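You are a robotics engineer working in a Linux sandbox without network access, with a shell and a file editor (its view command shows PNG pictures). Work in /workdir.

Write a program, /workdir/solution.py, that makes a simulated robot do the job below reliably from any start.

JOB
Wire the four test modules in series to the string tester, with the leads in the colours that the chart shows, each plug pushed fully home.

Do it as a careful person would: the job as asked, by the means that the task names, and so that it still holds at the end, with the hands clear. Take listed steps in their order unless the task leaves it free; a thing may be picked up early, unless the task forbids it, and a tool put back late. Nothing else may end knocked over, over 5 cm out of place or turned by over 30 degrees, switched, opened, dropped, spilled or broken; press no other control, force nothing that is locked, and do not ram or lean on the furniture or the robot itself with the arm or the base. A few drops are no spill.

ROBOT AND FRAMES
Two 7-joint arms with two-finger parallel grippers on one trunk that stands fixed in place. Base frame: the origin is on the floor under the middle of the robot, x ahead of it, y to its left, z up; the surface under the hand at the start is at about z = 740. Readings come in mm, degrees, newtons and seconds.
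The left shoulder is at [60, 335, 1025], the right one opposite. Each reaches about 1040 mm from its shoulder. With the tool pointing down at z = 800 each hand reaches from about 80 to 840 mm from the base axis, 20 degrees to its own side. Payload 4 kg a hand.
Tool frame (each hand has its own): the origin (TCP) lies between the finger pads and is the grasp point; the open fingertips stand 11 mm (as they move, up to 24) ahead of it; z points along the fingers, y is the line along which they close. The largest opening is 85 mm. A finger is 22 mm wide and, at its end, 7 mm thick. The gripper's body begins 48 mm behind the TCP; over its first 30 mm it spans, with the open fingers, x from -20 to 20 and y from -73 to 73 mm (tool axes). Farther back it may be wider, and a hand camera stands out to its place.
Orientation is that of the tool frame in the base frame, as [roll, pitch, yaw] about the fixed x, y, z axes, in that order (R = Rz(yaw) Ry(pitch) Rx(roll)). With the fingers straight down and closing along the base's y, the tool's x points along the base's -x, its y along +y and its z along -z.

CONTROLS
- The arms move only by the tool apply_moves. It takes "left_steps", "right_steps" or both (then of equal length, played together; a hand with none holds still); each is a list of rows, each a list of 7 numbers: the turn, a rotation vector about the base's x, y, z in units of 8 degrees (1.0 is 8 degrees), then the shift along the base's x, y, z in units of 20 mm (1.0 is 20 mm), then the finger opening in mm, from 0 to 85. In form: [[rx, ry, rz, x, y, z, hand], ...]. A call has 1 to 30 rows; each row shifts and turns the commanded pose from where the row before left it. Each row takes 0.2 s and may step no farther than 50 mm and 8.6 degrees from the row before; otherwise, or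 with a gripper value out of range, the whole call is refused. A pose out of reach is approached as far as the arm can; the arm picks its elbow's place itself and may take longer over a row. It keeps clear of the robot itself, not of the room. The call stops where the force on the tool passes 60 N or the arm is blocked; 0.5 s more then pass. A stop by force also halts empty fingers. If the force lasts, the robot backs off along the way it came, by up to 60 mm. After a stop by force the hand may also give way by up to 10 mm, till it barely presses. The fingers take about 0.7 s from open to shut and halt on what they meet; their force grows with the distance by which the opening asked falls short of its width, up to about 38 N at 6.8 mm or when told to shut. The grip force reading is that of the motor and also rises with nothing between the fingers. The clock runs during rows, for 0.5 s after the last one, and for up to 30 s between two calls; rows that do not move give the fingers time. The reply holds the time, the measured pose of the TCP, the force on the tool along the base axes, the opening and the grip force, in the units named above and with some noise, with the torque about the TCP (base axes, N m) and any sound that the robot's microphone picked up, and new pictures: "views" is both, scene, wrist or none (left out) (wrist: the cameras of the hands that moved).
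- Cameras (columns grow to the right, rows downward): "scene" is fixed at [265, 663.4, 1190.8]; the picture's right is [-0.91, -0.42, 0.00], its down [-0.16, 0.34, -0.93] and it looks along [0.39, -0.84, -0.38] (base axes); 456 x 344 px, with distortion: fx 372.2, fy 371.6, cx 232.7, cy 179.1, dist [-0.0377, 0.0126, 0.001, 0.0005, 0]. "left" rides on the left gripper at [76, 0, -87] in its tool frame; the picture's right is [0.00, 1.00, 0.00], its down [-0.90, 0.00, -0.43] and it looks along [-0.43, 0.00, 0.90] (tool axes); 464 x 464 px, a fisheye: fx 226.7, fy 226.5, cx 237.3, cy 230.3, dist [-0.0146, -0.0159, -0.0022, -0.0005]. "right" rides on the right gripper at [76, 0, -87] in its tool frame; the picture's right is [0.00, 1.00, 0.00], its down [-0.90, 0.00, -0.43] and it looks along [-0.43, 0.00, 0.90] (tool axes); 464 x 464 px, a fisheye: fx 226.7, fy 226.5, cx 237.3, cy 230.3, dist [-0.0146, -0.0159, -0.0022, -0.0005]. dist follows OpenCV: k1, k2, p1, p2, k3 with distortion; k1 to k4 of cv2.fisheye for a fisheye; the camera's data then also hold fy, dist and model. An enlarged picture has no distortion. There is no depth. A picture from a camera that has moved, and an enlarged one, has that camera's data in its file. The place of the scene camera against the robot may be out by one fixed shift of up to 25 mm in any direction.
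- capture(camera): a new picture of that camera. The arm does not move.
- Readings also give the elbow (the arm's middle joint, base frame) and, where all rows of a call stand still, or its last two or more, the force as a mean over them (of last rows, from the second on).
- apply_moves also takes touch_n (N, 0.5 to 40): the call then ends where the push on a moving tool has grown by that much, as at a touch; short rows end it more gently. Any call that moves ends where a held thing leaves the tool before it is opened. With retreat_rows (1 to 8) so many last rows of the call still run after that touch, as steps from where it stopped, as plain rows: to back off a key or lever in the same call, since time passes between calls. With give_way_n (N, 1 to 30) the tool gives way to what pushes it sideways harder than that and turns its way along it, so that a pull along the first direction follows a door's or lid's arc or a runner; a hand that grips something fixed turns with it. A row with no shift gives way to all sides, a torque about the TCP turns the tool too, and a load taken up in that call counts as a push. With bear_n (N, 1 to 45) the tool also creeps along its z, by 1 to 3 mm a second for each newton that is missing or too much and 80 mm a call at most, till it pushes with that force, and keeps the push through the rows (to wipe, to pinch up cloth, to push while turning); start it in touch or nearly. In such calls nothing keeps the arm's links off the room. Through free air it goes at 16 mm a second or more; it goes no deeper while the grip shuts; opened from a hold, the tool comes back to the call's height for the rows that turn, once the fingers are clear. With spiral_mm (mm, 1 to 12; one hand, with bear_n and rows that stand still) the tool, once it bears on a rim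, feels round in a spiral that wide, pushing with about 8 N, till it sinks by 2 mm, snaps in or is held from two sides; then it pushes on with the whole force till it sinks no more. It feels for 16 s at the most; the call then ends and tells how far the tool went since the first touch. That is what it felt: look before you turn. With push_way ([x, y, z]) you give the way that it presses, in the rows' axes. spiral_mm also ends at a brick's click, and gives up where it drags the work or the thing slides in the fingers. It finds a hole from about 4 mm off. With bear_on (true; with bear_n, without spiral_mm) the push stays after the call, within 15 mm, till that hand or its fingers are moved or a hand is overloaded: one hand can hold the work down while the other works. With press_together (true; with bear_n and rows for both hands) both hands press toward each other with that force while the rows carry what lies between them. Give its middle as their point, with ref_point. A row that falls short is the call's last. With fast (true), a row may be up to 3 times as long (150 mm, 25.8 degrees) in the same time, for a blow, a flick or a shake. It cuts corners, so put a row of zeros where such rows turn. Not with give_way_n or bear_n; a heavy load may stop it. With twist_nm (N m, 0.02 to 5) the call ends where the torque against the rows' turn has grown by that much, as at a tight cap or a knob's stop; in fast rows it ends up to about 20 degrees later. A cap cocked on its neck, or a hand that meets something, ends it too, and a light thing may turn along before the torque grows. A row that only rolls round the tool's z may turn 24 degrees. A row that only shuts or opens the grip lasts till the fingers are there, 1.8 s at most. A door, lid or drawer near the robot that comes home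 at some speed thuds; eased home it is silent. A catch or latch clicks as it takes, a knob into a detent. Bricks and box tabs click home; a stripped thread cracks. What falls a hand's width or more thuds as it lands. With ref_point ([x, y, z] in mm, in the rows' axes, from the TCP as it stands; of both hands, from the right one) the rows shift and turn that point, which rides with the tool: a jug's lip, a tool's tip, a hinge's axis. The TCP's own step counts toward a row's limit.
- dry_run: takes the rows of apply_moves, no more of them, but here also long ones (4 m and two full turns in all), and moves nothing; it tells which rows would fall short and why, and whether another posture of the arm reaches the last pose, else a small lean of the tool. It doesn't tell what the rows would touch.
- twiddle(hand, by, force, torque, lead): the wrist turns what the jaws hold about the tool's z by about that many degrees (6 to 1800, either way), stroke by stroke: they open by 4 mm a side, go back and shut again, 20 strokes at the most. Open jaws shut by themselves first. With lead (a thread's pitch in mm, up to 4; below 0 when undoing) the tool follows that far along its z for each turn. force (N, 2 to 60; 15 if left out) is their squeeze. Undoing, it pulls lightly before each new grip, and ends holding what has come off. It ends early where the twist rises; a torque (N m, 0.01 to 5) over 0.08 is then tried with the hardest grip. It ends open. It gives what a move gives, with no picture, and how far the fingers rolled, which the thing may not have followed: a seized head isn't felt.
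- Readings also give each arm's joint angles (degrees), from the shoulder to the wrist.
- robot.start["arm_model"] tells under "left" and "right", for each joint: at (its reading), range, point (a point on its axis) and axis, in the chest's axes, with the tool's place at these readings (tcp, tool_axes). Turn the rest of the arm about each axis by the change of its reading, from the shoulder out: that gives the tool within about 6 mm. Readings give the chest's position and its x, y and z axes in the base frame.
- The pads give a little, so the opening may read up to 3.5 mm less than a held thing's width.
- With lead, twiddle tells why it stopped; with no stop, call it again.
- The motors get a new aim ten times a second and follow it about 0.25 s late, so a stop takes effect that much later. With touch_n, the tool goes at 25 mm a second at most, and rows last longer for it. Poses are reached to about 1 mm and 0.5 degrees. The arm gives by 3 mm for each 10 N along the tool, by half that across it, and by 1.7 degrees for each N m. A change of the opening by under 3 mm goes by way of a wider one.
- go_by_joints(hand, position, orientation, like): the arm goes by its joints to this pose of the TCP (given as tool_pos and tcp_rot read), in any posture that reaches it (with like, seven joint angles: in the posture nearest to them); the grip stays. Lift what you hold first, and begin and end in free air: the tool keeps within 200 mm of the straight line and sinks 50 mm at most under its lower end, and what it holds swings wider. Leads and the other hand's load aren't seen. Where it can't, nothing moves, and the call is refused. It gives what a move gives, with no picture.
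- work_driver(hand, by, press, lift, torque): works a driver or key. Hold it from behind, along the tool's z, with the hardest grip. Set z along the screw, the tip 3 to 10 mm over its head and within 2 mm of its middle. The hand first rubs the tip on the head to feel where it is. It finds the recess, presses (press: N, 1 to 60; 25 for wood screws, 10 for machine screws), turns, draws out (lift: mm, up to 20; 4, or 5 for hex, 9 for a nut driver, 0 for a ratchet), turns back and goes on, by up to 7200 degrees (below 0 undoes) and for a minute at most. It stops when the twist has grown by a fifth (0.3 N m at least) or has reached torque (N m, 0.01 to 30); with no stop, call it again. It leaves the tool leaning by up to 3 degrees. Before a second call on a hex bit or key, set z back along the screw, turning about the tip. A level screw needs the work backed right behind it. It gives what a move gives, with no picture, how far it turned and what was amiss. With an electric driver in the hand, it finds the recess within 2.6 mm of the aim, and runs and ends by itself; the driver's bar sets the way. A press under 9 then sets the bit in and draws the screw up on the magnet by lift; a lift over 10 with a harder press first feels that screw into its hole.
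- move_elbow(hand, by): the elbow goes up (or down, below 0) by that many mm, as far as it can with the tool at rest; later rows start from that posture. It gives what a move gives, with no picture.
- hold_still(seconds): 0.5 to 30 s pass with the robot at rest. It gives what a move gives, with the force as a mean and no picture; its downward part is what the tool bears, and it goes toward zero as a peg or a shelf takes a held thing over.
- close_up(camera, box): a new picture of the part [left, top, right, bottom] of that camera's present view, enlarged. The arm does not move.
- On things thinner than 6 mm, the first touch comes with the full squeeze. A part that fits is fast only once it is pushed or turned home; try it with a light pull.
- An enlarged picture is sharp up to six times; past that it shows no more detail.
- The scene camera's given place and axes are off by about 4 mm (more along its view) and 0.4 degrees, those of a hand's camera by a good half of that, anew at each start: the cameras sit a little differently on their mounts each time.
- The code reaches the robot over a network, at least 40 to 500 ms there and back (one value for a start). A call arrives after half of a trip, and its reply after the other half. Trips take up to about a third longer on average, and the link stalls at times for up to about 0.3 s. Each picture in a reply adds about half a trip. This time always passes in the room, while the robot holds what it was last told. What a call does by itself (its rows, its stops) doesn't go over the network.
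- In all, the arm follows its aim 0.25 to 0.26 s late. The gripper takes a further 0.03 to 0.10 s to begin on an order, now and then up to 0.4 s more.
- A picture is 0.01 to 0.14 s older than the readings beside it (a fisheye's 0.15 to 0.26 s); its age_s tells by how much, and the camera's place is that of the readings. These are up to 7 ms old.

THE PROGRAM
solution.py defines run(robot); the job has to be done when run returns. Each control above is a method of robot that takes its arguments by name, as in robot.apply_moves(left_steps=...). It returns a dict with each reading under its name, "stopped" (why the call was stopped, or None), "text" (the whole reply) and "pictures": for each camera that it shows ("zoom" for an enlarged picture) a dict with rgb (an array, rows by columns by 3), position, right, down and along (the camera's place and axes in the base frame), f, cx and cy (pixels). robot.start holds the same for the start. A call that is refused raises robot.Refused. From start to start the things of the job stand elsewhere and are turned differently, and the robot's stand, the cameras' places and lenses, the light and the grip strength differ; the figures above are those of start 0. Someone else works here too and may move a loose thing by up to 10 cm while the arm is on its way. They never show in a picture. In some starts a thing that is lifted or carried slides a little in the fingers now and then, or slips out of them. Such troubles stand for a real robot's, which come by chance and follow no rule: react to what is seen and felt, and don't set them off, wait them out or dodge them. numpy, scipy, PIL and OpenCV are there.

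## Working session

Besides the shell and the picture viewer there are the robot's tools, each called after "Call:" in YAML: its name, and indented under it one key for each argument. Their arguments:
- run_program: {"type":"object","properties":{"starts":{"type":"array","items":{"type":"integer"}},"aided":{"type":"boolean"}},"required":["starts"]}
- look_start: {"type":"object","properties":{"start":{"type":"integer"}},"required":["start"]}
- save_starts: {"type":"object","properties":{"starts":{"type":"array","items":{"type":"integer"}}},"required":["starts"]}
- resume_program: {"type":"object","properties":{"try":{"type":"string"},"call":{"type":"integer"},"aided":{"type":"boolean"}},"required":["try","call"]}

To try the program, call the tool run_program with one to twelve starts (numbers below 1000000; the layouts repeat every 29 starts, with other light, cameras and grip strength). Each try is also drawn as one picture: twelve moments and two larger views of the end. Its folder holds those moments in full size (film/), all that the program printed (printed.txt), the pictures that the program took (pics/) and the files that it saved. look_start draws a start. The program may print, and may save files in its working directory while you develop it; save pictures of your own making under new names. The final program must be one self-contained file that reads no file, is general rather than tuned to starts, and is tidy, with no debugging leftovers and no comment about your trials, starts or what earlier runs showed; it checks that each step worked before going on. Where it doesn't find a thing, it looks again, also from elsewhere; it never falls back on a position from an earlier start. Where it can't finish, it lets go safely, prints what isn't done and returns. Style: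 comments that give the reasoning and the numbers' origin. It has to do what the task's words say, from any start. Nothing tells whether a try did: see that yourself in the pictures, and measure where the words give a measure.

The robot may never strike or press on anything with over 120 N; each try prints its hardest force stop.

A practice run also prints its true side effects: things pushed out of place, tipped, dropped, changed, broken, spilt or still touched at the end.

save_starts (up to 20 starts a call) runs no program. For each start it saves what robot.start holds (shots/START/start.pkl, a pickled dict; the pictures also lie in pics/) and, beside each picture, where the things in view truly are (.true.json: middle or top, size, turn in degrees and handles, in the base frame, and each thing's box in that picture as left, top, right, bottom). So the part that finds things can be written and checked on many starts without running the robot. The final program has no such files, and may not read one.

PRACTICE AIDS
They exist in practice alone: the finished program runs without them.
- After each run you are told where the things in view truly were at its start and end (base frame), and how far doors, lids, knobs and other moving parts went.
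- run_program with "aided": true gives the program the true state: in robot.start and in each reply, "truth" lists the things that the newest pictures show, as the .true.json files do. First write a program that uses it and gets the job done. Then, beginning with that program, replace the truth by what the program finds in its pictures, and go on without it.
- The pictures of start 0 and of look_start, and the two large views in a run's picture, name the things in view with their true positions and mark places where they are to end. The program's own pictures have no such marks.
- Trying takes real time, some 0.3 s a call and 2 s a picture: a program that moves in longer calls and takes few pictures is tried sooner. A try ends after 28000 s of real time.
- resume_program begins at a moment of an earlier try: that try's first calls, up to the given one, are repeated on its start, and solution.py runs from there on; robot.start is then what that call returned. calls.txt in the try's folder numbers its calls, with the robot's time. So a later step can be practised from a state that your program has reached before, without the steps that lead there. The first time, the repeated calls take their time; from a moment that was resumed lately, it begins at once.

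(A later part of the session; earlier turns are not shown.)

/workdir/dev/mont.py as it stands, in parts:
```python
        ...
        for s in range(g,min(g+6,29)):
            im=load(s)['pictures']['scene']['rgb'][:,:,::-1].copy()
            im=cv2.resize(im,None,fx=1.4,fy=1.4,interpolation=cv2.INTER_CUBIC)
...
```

View /workdir/view/scene_0.png

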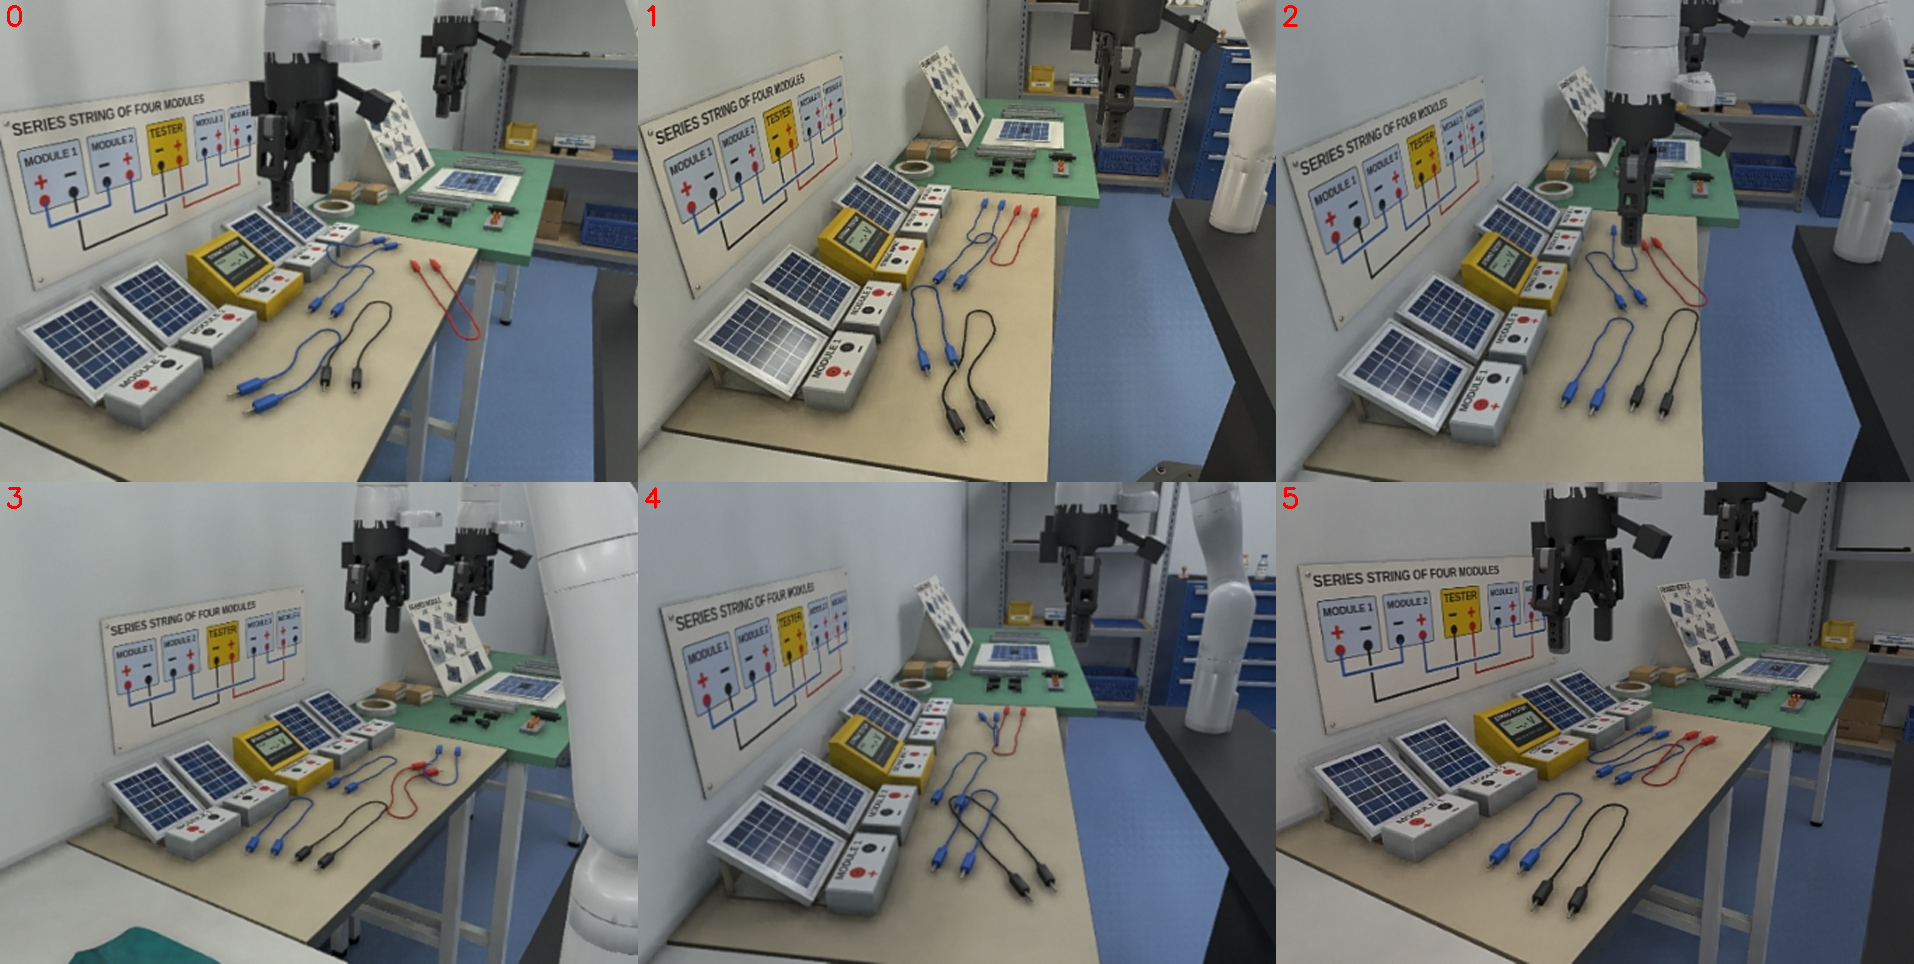

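View /workdir/view/a.png

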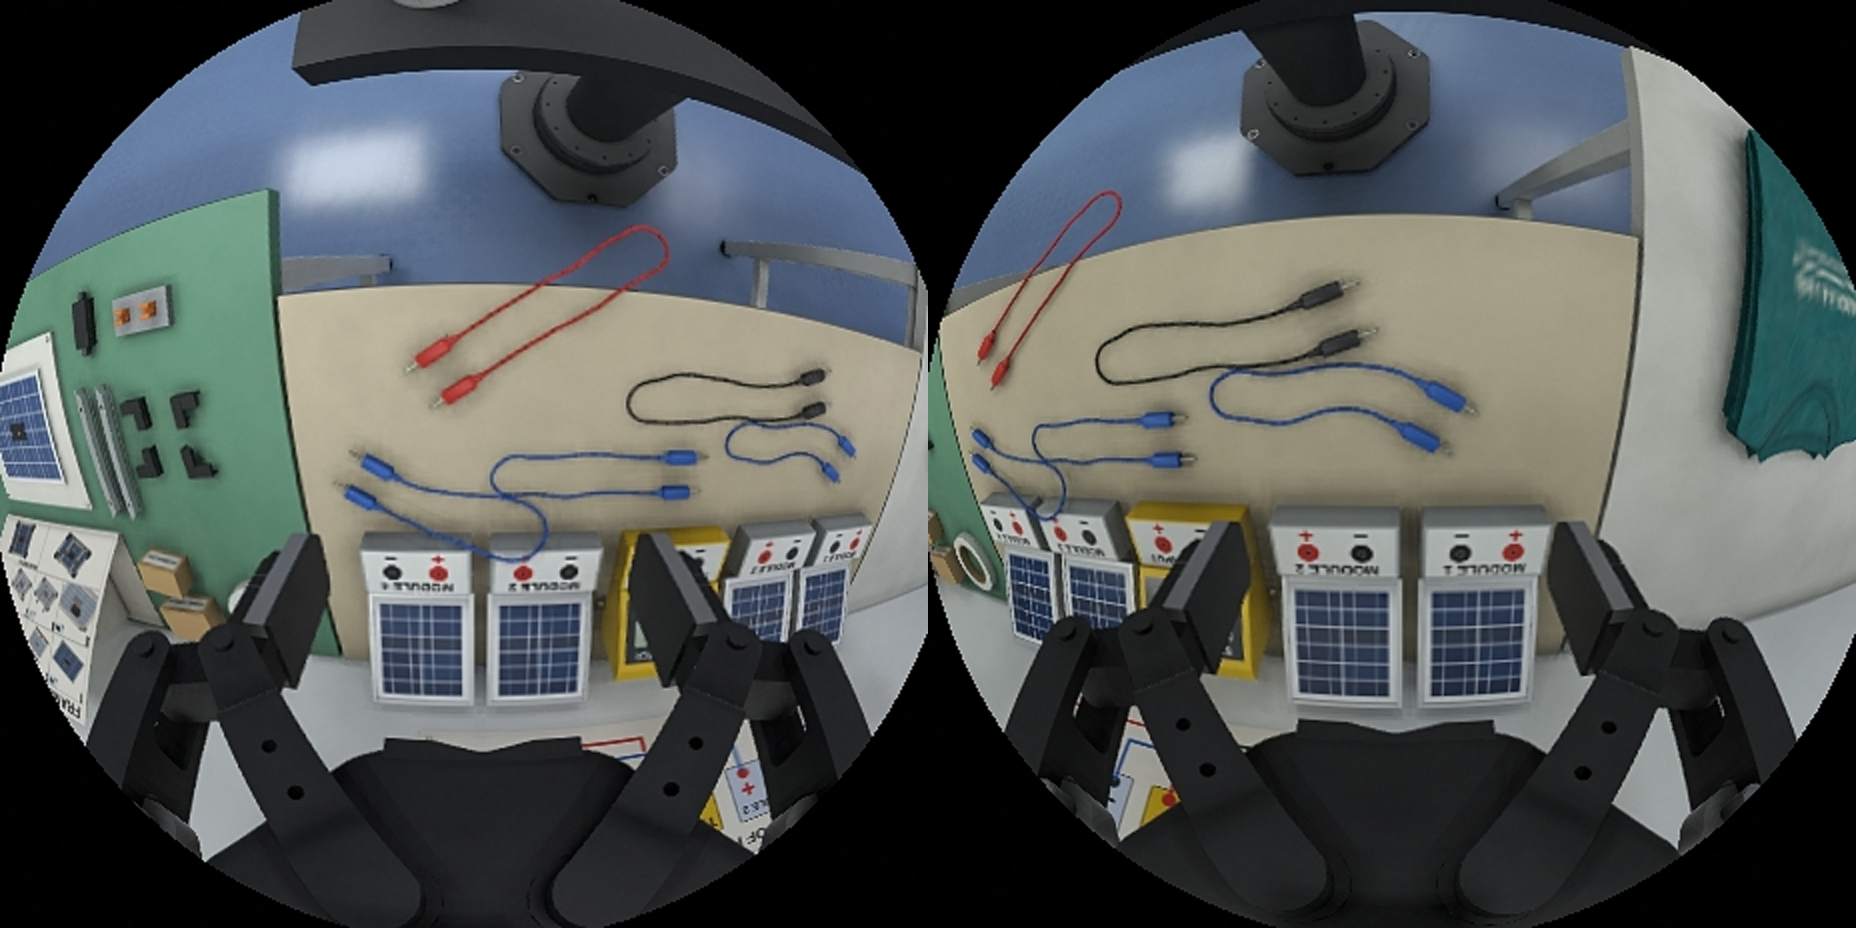

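View /workdir/view/scene_6.png

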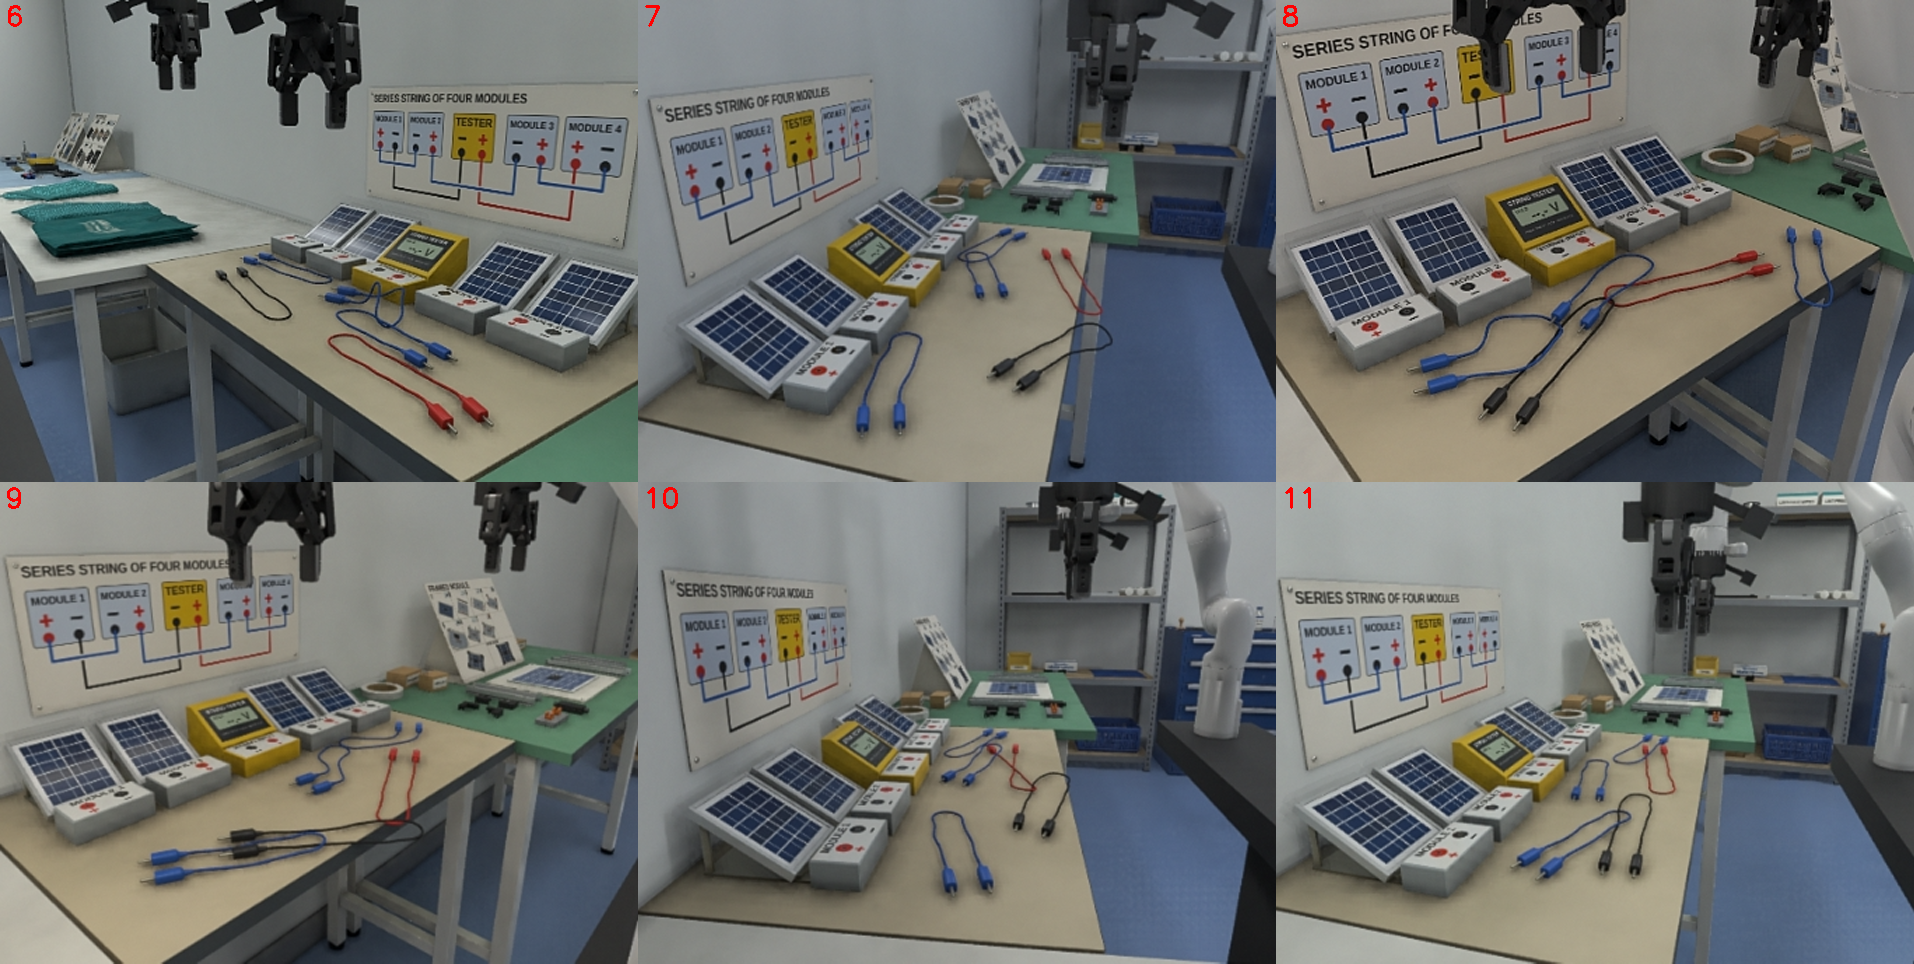

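View /workdir/view/scene_12.png

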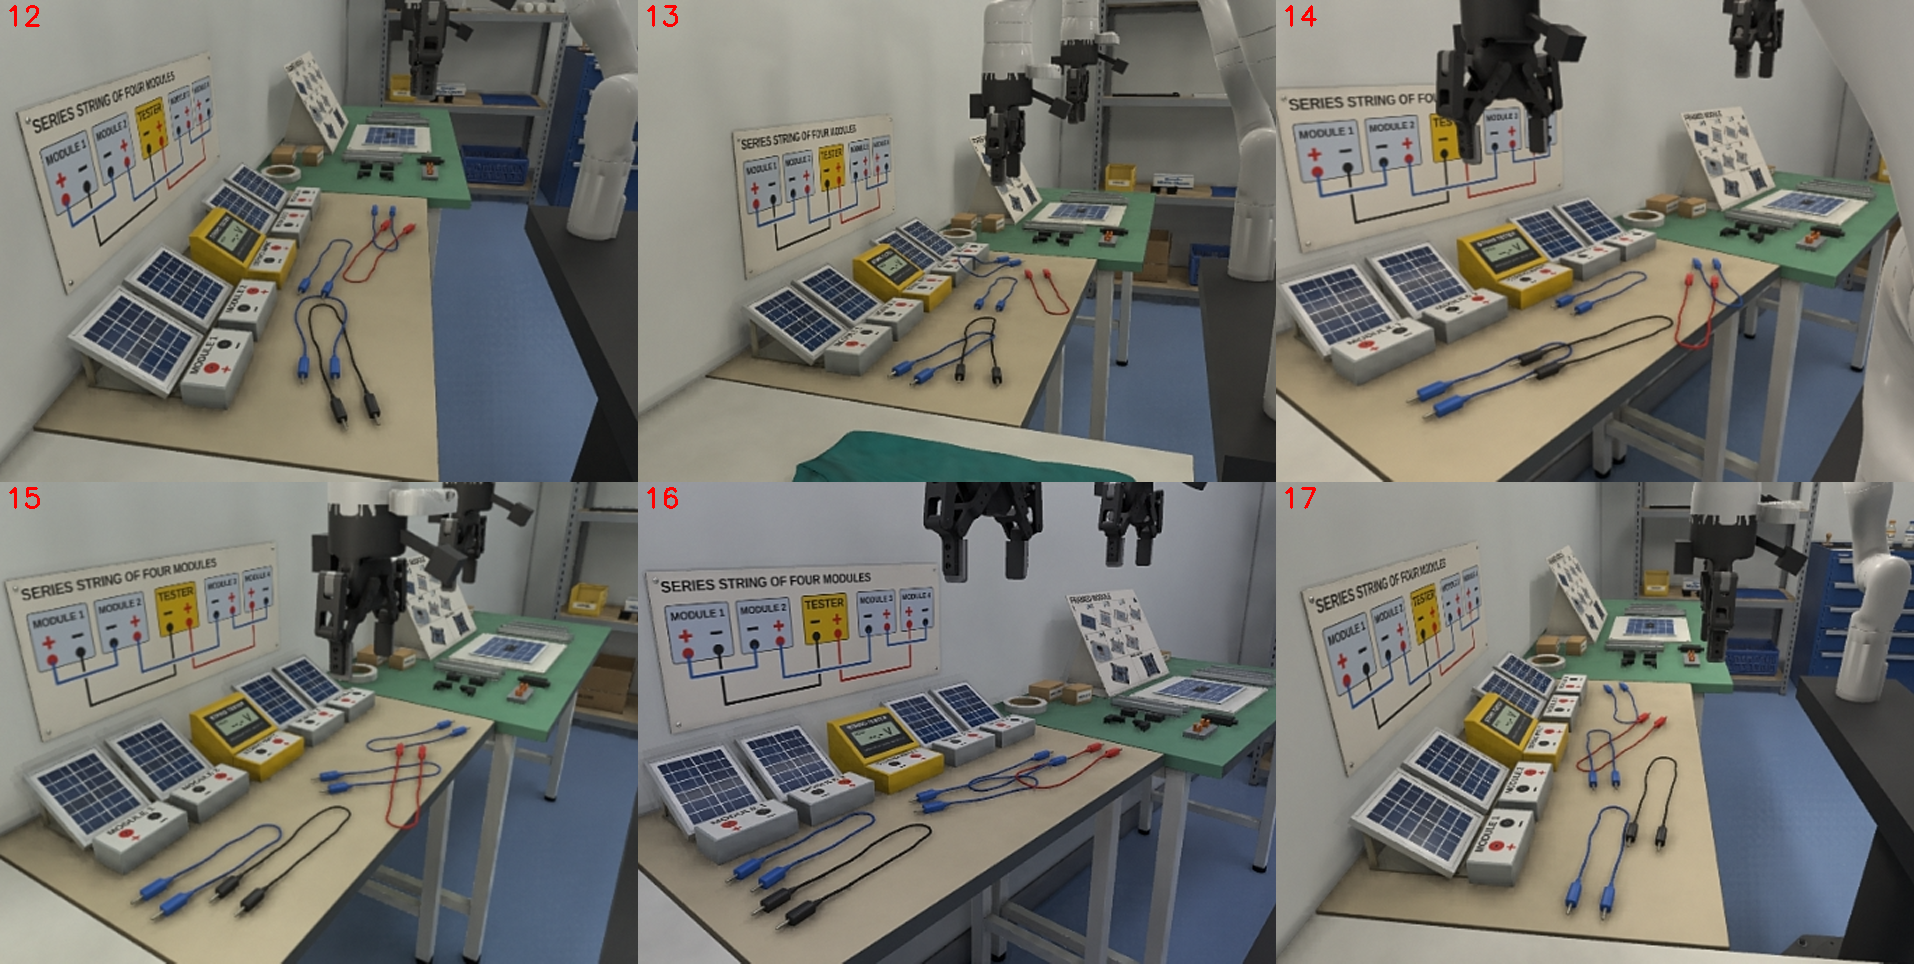

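View /workdir/view/scene_18.png

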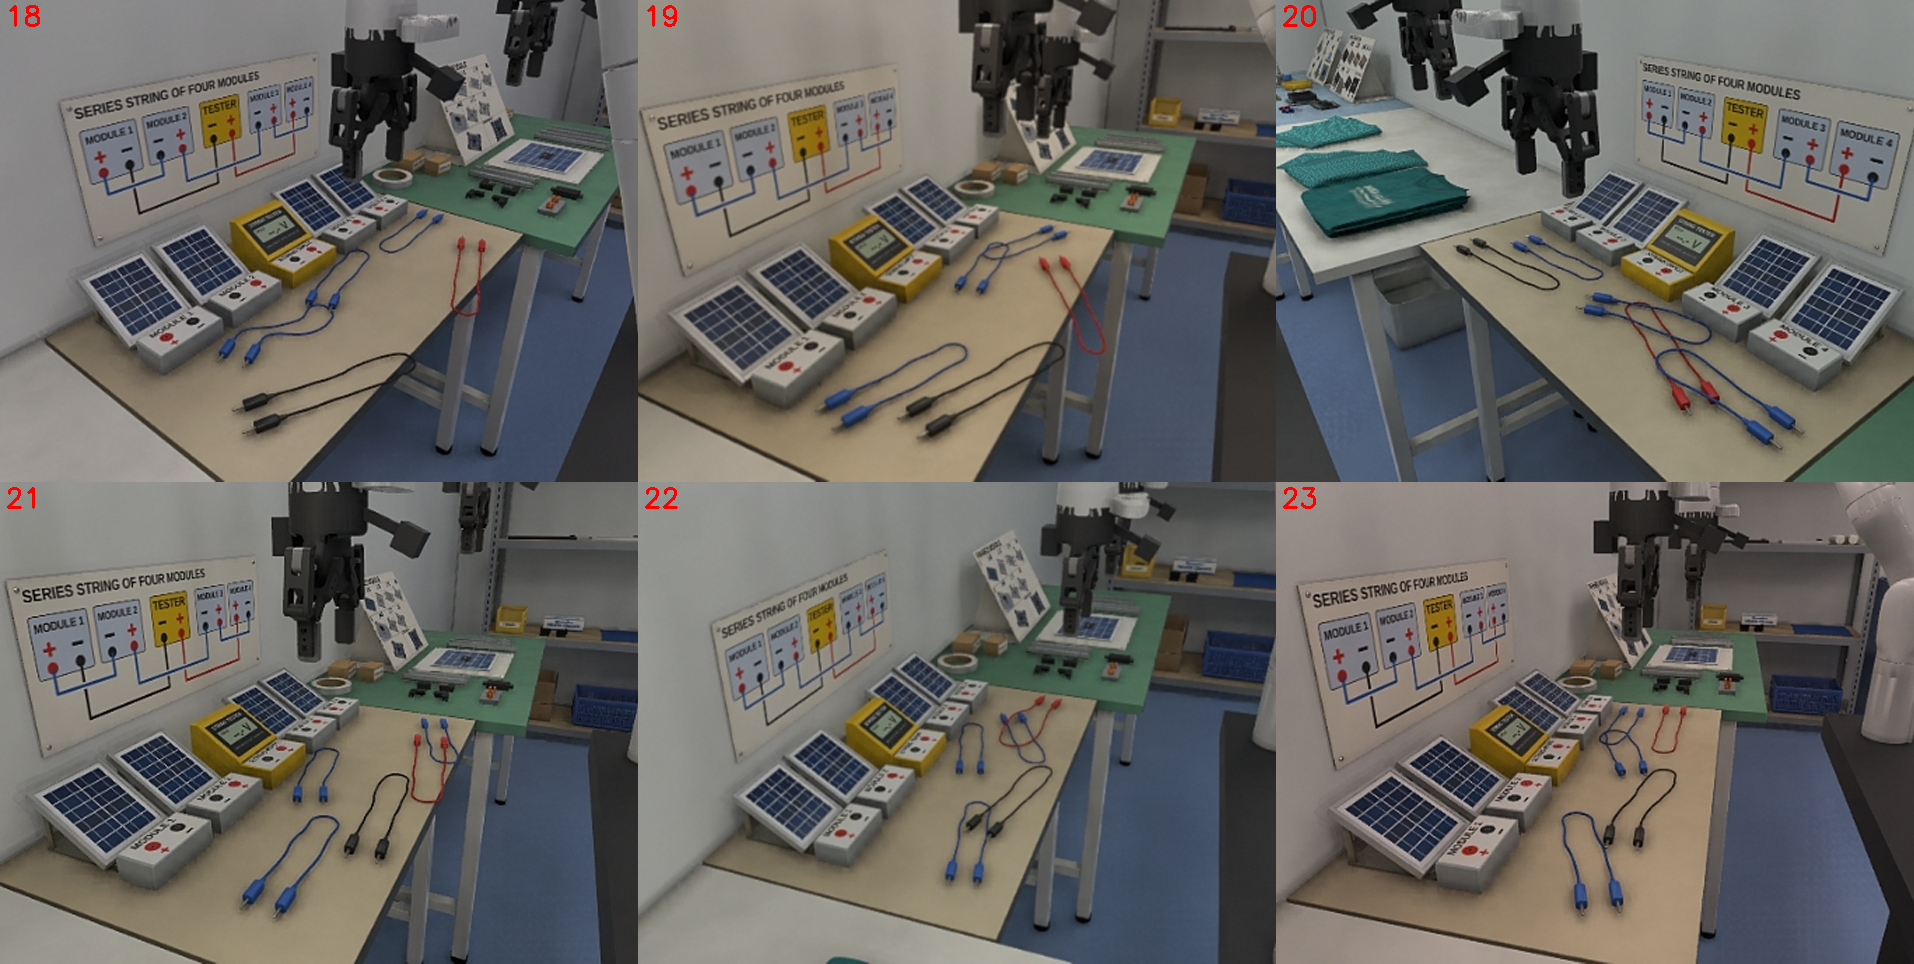

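View /workdir/view/scene_24.png

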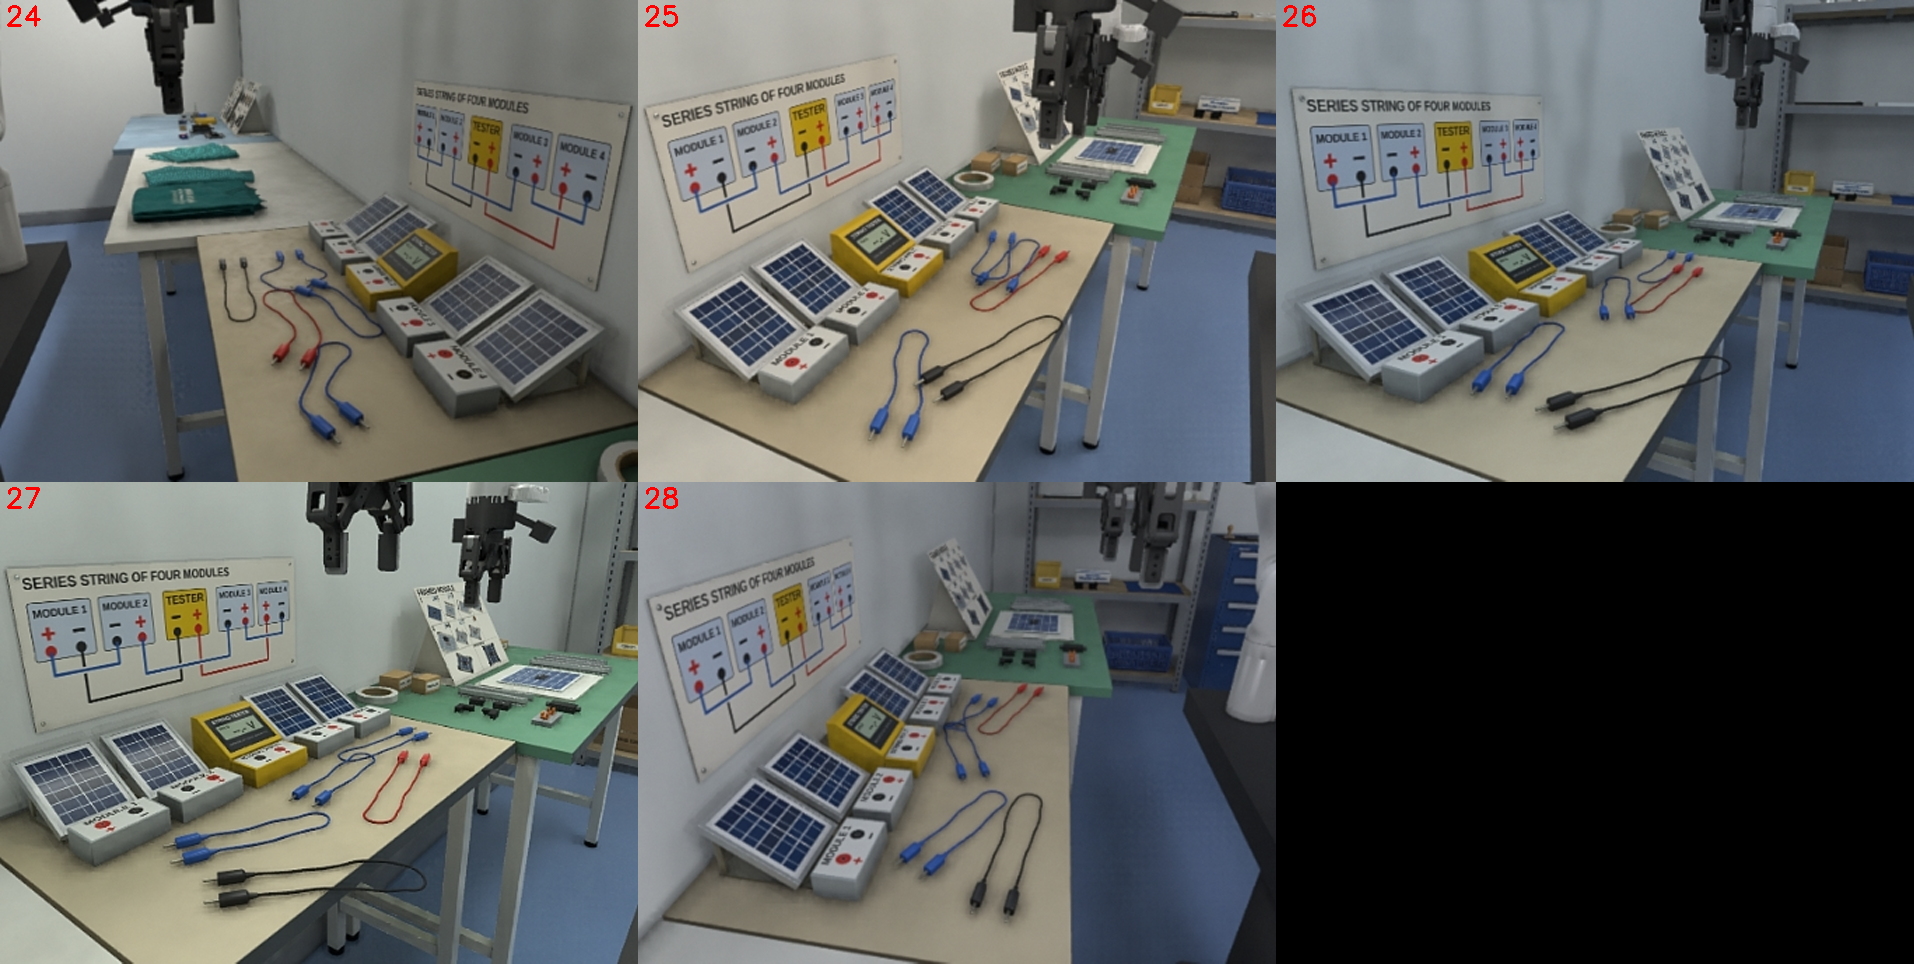

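```bash
cd /workdir; cat > dev/geo.py <<'E'
import numpy as np,cv2,json,pickle
def load(s): return pickle.load(open(f'/workdir/shots/{s}/start.pkl','rb'))
def truth(s):
    out=[]
    for c in ('scene','left','right'):
        for t in json.load(open(f'/workdir/shots/{s}/pics/000_{c}.true.json'))['things']:
            t.pop('box',None)
            if t not in out: out.append(t)
    return out
def loadpic(path):
    p=json.load(open(path[:-4]+'.json'))
    p={k:(np.array(v) if isinstance(v,list) else v) for k,v in p.items()}
    p['rgb']=cv2.imread(path)[:,:,::-1].copy()
    return p
def project(p,P):
    d=np.asarray(P,float)-p['position']
    x,y,z=d@p['right'],d@p['down'],d@p['along']
    fy=p.get('fy',p['f'])
    if p.get('model')=='fisheye':
        r=np.hypot(x,y)+1e-9; th=np.arctan2(r,z); k=p['dist']; t2=th*th
        s=th*(1+t2*(k[0]+t2*(k[1]+t2*(k[2]+t2*k[3]))))/r
        u,v=x*s,y*s
    else:
        u,v=x/z,y/z
        if p.get('model')=='radial':
            k=p['dist']; r2=u*u+v*v; g=1+r2*(k[0]+r2*(k[1]+r2*k[4]))
            u,v=u*g+2*k[2]*u*v+k[3]*(r2+2*u*u), v*g+k[2]*(r2+2*v*v)+2*k[3]*u*v
    return np.stack([p['cx']+p['f']*u,p['cy']+fy*v],-1)
def topdown(p,z,x0=330,x1=900,y0=-550,y1=550,res=1.0):
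    xs=np.arange(x1,x0,-res); ys=np.arange(y1,y0,-res)
    X,Y=np.meshgrid(xs,ys,indexing='ij')
    uv=project(p,np.stack([X,Y,np.full_like(X,z)],-1)).astype(np.float32)
    return cv2.remap(p['rgb'],uv[...,0],uv[...,1],cv2.INTER_CUBIC)
E
python3 - <<'E'
import sys; sys.path.insert(0,'dev')
from geo import *
for s in range(29):
    d=load(s); T=truth(s)
    print(s,'L',d['left_tool_pos'],d['left_tcp_rot'],'R',d['right_tool_pos'],d['right_tcp_rot'],d['chest position'])
    print('   ',' '.join(f"{t['name'][:3]}({t['centre'][0]:.0f},{t['centre'][1]:.0f},{t['centre'][2]:.0f}|{t['tilt']})" for t in T if 'plug' in t['name']))
print(set(t['name'] for s in range(29) for t in truth(s)))
E
```

```text
0 L [519.2, 160.8, 1019.0] [-180.0, 0.0, 180.0] R [462.6, -285.4, 1066.1] [180.0, 0.0, 180.0] [0.0, 0.1, 1024.7]
    bla(472,101,747|90) bla(512,114,747|90) red(472,-326,747|90) red(507,-303,747|90) blu(560,200,747|90) blu(596,180,747|90) blu(575,-65,747|90) blu(617,-64,747|90) blu(584,-387,747|90) blu(620,-409,747|90)
1 L [423.2, 179.8, 1088.8] [-180.0, 0.0, -180.0] R [404.5, -218.7, 1101.2] [180.0, 0.0, -180.0] [-0.1, -0.3, 1024.8]
    bla(540,323,747|90) bla(575,347,747|90) red(506,-301,747|90) red(548,-307,747|90) blu(604,225,747|90) blu(642,243,747|90) blu(628,27,747|90) blu(669,18,747|90) blu(588,-331,747|90) blu(630,-333,747|90)
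2 L [511.9, 181.8, 1018.5] [-180.0, 0.0, 180.0] R [452.2, -301.7, 1098.3] [180.0, 0.1, 180.0] [0.0, -0.0, 1024.6]
    bla(458,197,747|90) bla(499,189,747|90) red(502,-297,747|90) red(529,-282,747|90) blu(554,204,747|90) blu(595,197,747|90) blu(517,-65,747|90) blu(551,-43,747|90) blu(570,-365,747|90) blu(606,-347,747|90)
3 L [440.8, 130.7, 1106.9] [180.0, 0.0, 180.0] R [419.7, -187.9, 1092.4] [179.9, 0.1, 180.0] [-0.1, -0.0, 1024.9]
    bla(489,192,747|90) bla(531,194,747|90) red(494,-231,747|90) red(530,-252,747|90) blu(577,200,747|90) blu(617,215,747|90) blu(596,-70,747|90) blu(638,-71,747|90) blu(495,-381,747|90) blu(535,-369,747|90)
4 L [437.8, 140.2, 1050.1] [180.0, 0.0, 180.0] R [419.9, -188.0, 1076.7] [179.9, 0.1, -180.0] [0.0, 0.1, 1024.8]
    bla(461,260,747|90) bla(495,282,747|90) red(491,-365,747|90) red(533,-369,747|90) blu(567,246,747|89) blu(608,238,747|90) blu(597,89,747|90) blu(638,76,747|90) blu(557,-321,747|90) blu(593,-318,747|90)
5 L [490.5, 233.3, 1023.4] [-180.0, 0.0, 180.0] R [436.4, -144.5, 1082.0] [179.9, 0.0, -180.0] [-0.1, 0.3, 1024.8]
    bla(449,317,747|90) bla(490,327,747|90) red(494,-253,747|90) red(535,-265,747|90) blu(544,279,747|90) blu(585,288,747|90) blu(559,-1,747|90) blu(600,-9,747|90) blu(590,-239,747|90) blu(630,-250,747|90)
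6 L [453.3, 76.7, 1095.1] [-180.0, 0.0, -180.0] R [474.8, -264.7, 1049.4] [-180.0, 0.0, 180.0] [-0.1, 0.0, 1024.6]
    bla(543,139,747|90) bla(585,133,747|90) red(513,-448,747|90) red(554,-461,747|90) blu(635,194,747|90) blu(676,204,747|90) blu(641,-89,747|90) blu(679,-72,747|90) blu(590,-334,747|90) blu(632,-338,747|90)
7 L [427.7, 168.5, 1074.6] [180.0, 0.0, 180.0] R [469.5, -273.6, 1060.0] [-180.0, 0.0, 180.0] [-0.0, -0.1, 1025.0]
    bla(503,175,748|90) bla(540,155,748|90) red(501,-294,747|90) red(540,-279,747|90) blu(634,285,747|90) blu(672,302,747|90) blu(589,-81,747|90) blu(628,-65,747|90) blu(612,-376,747|90) blu(649,-395,747|90)
8 L [443.4, 313.9, 1122.7] [-180.0, 0.1, -179.9] R [521.5, -152.4, 1030.1] [180.0, 0.0, -180.0] [0.1, 0.1, 1024.7]
    bla(474,338,747|90) bla(511,357,747|90) red(487,-110,747|90) red(526,-124,747|90) blu(576,388,747|90) blu(617,377,747|90) blu(561,174,748|87) blu(600,193,747|90) blu(492,-265,747|90) blu(525,-239,747|90)
9 L [480.3, 254.5, 1086.7] [-180.0, 0.0, 180.0] R [428.5, -166.8, 1086.7] [180.0, 0.0, -180.0] [-0.1, 0.0, 1024.8]
    bla(540,268,747|90) bla(572,244,747|90) red(554,-155,747|90) red(591,-135,747|90) blu(566,362,747|90) blu(603,344,747|90) blu(592,64,747|90) blu(633,58,747|90) blu(636,-294,747|90) blu(672,-272,747|90)
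10 L [478.3, 257.6, 1075.3] [180.0, 0.0, 180.0] R [447.2, -106.1, 1073.7] [180.0, 0.0, -180.0] [0.2, -0.2, 1024.5]
    bla(501,272,747|90) bla(543,256,747|90) red(553,-119,747|90) red(606,-107,747|90) blu(580,413,747|90) blu(620,425,747|90) blu(634,90,747|90) blu(674,77,747|90) blu(587,-230,747|90) blu(621,-251,747|90)
11 L [489.2, 236.4, 1050.4] [180.0, 0.0, -179.9] R [480.9, -253.2, 1017.7] [180.0, 0.0, -180.0] [0.1, 0.1, 1024.8]
    bla(522,231,747|90) bla(562,232,747|90) red(553,-282,747|90) red(594,-274,747|90) blu(624,266,747|90) blu(661,249,747|90) blu(625,14,747|90) blu(666,21,747|90) blu(563,-362,747|90) blu(604,-372,747|90)
12 L [450.8, 90.3, 1110.2] [180.0, 0.0, -180.0] R [458.2, -292.0, 1043.3] [180.0, 0.0, 180.0] [-0.1, 0.0, 1024.8]
    bla(488,272,747|90) bla(528,287,747|90) red(449,-268,747|89) red(501,-280,747|90) blu(545,209,747|90) blu(587,214,747|90) blu(588,6,747|90) blu(629,1,747|90) blu(489,-362,747|90) blu(531,-361,747|90)
13 L [487.4, 239.8, 1030.7] [180.0, 0.0, 180.0] R [437.6, -141.0, 1098.6] [180.0, 0.0, -180.0] [-0.2, 0.1, 1025.0]
    bla(471,349,747|90) bla(525,355,747|89) red(501,-195,747|90) red(540,-180,747|90) blu(574,383,747|90) blu(615,369,747|90) blu(544,51,747|90) blu(586,54,747|90) blu(588,-258,747|90) blu(624,-280,747|90)
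14 L [486.1, 243.2, 1044.4] [180.0, 0.1, -179.9] R [411.4, -205.6, 1122.3] [180.0, 0.0, 180.0] [-0.1, -0.1, 1024.8]
    bla(499,183,747|90) bla(540,172,747|89) red(467,-241,747|90) red(510,-222,747|90) blu(537,312,747|90) blu(578,305,747|90) blu(586,2,747|90) blu(628,1,747|90) blu(508,-332,747|90) blu(540,-308,747|90)
15 L [447.9, 104.4, 1046.9] [-180.0, 0.0, -180.0] R [478.1, -258.5, 1073.9] [-180.0, 0.1, 180.0] [0.1, -0.1, 1024.8]
    bla(541,201,747|90) bla(583,200,747|90) red(527,-287,747|90) red(567,-273,747|90) blu(617,259,747|90) blu(658,254,747|90) blu(594,-84,747|90) blu(627,-110,747|90) blu(498,-416,747|90) blu(538,-432,747|90)
16 L [423.8, 178.3, 1101.9] [-180.0, 0.0, 180.0] R [434.5, -150.7, 1110.1] [-180.0, 0.0, -180.0] [-0.0, 0.1, 1024.7]
    bla(546,344,747|90) bla(588,349,747|90) red(529,-347,747|90) red(570,-352,747|90) blu(632,327,747|90) blu(673,337,747|90) blu(624,59,747|90) blu(661,36,747|90) blu(584,-241,747|90) blu(625,-247,747|90)
17 L [484.3, 246.4, 1021.8] [-180.0, 0.0, -179.9] R [442.8, -124.1, 1073.2] [-180.0, 0.0, -180.0] [-0.2, -0.1, 1024.7]
    bla(534,286,747|90) bla(576,281,747|90) red(535,-111,747|90) red(572,-128,747|90) blu(598,416,747|90) blu(640,413,747|90) blu(611,134,747|90) blu(649,142,747|90) blu(629,-311,747|90) blu(666,-293,747|90)
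18 L [448.9, 100.3, 1058.0] [180.0, 0.0, 180.0] R [394.6, -236.9, 1118.6] [179.9, 0.1, 180.0] [0.2, -0.0, 1024.8]
    bla(485,278,747|90) bla(523,260,747|90) red(456,-351,747|90) red(496,-336,747|90) blu(594,192,747|90) blu(633,207,747|90) blu(579,5,747|90) blu(618,21,747|90) blu(591,-416,747|90) blu(633,-416,747|90)
19 L [438.4, 138.4, 1102.1] [-180.0, 0.0, -179.9] R [498.5, -217.5, 1018.6] [180.0, 0.1, -180.0] [0.0, -0.1, 1024.8]
    bla(479,247,747|90) bla(517,229,747|90) red(463,-250,747|90) red(498,-227,747|90) blu(580,280,747|90) blu(619,264,747|90) blu(569,-89,747|90) blu(611,-84,747|90) blu(507,-379,747|90) blu(545,-397,747|90)
20 L [433.1, 154.2, 1104.7] [-180.0, 0.0, 180.0] R [426.6, -171.8, 1060.4] [180.0, 0.0, 180.0] [-0.1, 0.1, 1024.7]
    bla(516,325,747|90) bla(557,334,747|90) red(559,-264,747|90) red(598,-279,747|90) blu(616,269,747|90) blu(658,276,747|90) blu(594,-18,747|90) blu(629,5,747|90) blu(594,-366,747|90) blu(636,-367,747|90)
21 L [481.4, 252.2, 1043.0] [-180.0, 0.0, -179.9] R [415.1, -197.7, 1124.0] [-180.0, 0.0, -180.0] [0.1, 0.0, 1024.9]
    bla(442,165,747|90) bla(484,170,747|90) red(444,-247,747|90) red(497,-240,747|90) blu(513,309,747|90) blu(555,312,747|90) blu(577,53,747|90) blu(616,70,747|90) blu(468,-356,747|90) blu(508,-342,747|90)
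22 L [421.3, 183.7, 1125.6] [180.0, 0.0, -180.0] R [421.7, -183.0, 1122.0] [-180.0, 0.0, 180.0] [0.3, 0.2, 1024.8]
    bla(531,186,747|90) bla(572,178,747|89) red(544,-354,747|90) red(586,-361,747|90) blu(521,302,747|90) blu(562,311,747|90) blu(619,-4,747|90) blu(659,9,747|90) blu(603,-253,747|90) blu(639,-233,747|90)
23 L [513.2, 179.9, 1043.0] [-180.0, 0.1, -179.9] R [480.4, -254.2, 1036.7] [180.0, 0.0, 180.0] [-0.1, -0.0, 1024.8]
    bla(504,192,747|90) bla(546,196,747|90) red(497,-377,747|90) red(539,-377,747|90) blu(509,318,747|90) blu(548,333,747|90) blu(537,-36,747|90) blu(576,-18,747|90) blu(595,-341,747|90) blu(638,-344,747|90)
24 L [416.6, 194.6, 1110.4] [180.0, 0.0, 180.0] R [431.6, -158.6, 1100.2] [-180.0, 0.0, -179.9] [-0.0, 0.0, 1024.8]
    bla(500,202,747|90) bla(542,200,747|90) red(547,-168,747|90) red(581,-192,747|90) blu(621,216,747|90) blu(663,215,747|90) blu(628,31,747|90) blu(662,55,747|90) blu(563,-340,747|90) blu(602,-325,747|90)
25 L [434.5, 150.4, 1110.1] [-180.0, 0.0, 180.0] R [494.6, -225.8, 1018.2] [180.0, 0.1, -180.0] [0.1, 0.0, 1024.9]
    bla(544,193,747|90) bla(583,176,747|90) red(518,-250,747|90) red(557,-258,747|90) blu(559,273,747|90) blu(600,282,747|90) blu(567,-98,747|89) blu(626,-97,747|90) blu(638,-286,747|90) blu(678,-275,747|90)
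26 L [438.4, 138.6, 1116.7] [180.0, 0.0, -180.0] R [482.2, -251.0, 1047.6] [-180.0, 0.0, -180.0] [-0.0, 0.1, 1024.6]
    bla(536,307,747|90) bla(572,285,747|90) red(564,-273,747|90) red(606,-275,747|90) blu(640,275,747|90) blu(680,287,747|90) blu(604,-3,747|90) blu(640,18,747|90) blu(611,-377,747|90) blu(653,-376,747|90)
27 L [446.1, 111.7, 1107.0] [-180.0, 0.0, -180.0] R [472.2, -268.3, 1041.9] [-179.9, 0.0, -180.0] [0.1, 0.0, 1024.9]
    bla(528,243,747|90) bla(561,216,747|90) red(551,-259,747|90) red(592,-247,747|90) blu(630,212,747|90) blu(668,195,747|90) blu(602,-18,747|90) blu(644,-12,747|90) blu(618,-369,747|90) blu(659,-378,747|90)
28 L [416.9, 194.5, 1126.0] [-179.9, 0.1, -179.9] R [424.1, -177.6, 1096.5] [-180.0, 0.0, -180.0] [-0.1, 0.1, 1024.6]
    bla(531,323,747|90) bla(573,318,747|90) red(529,-358,747|90) red(569,-372,747|90) blu(640,275,747|90) blu(678,258,747|90) blu(607,21,747|90) blu(646,37,747|90) blu(630,-274,747|90) blu(670,-287,747|90)
{'blue banana plug', 'black tester lead', 'black banana plug', 'corner cap', 'red tester lead', 'blue link lead', 'red banana plug'}
```

```bash
cd /workdir; python3 - <<'E'
import sys; sys.path.insert(0,'dev')
from geo import *
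ims=[]
for s in range(29):
    d=load(s)
    a=topdown(d['pictures']['left'],745,x0=330,x1=800,y0=0,y1=500,res=1.6)
    b=topdown(d['pictures']['right'],745,x0=330,x1=800,y0=-520,y1=0,res=1.6)
    im=np.hstack([a,b])[:,:,::-1].copy()
    cv2.putText(im,str(s),(5,25),0,0.9,(0,0,255),2)
    ims.append(im)
ims.append(ims[0]*0)
for g in (0,15):
    cv2.imwrite(f'view/top_{g}.png',np.vstack([np.hstack(ims[g+3*i:g+3*i+3]) for i in range(5)]))
E
```

```text
(no output)
```

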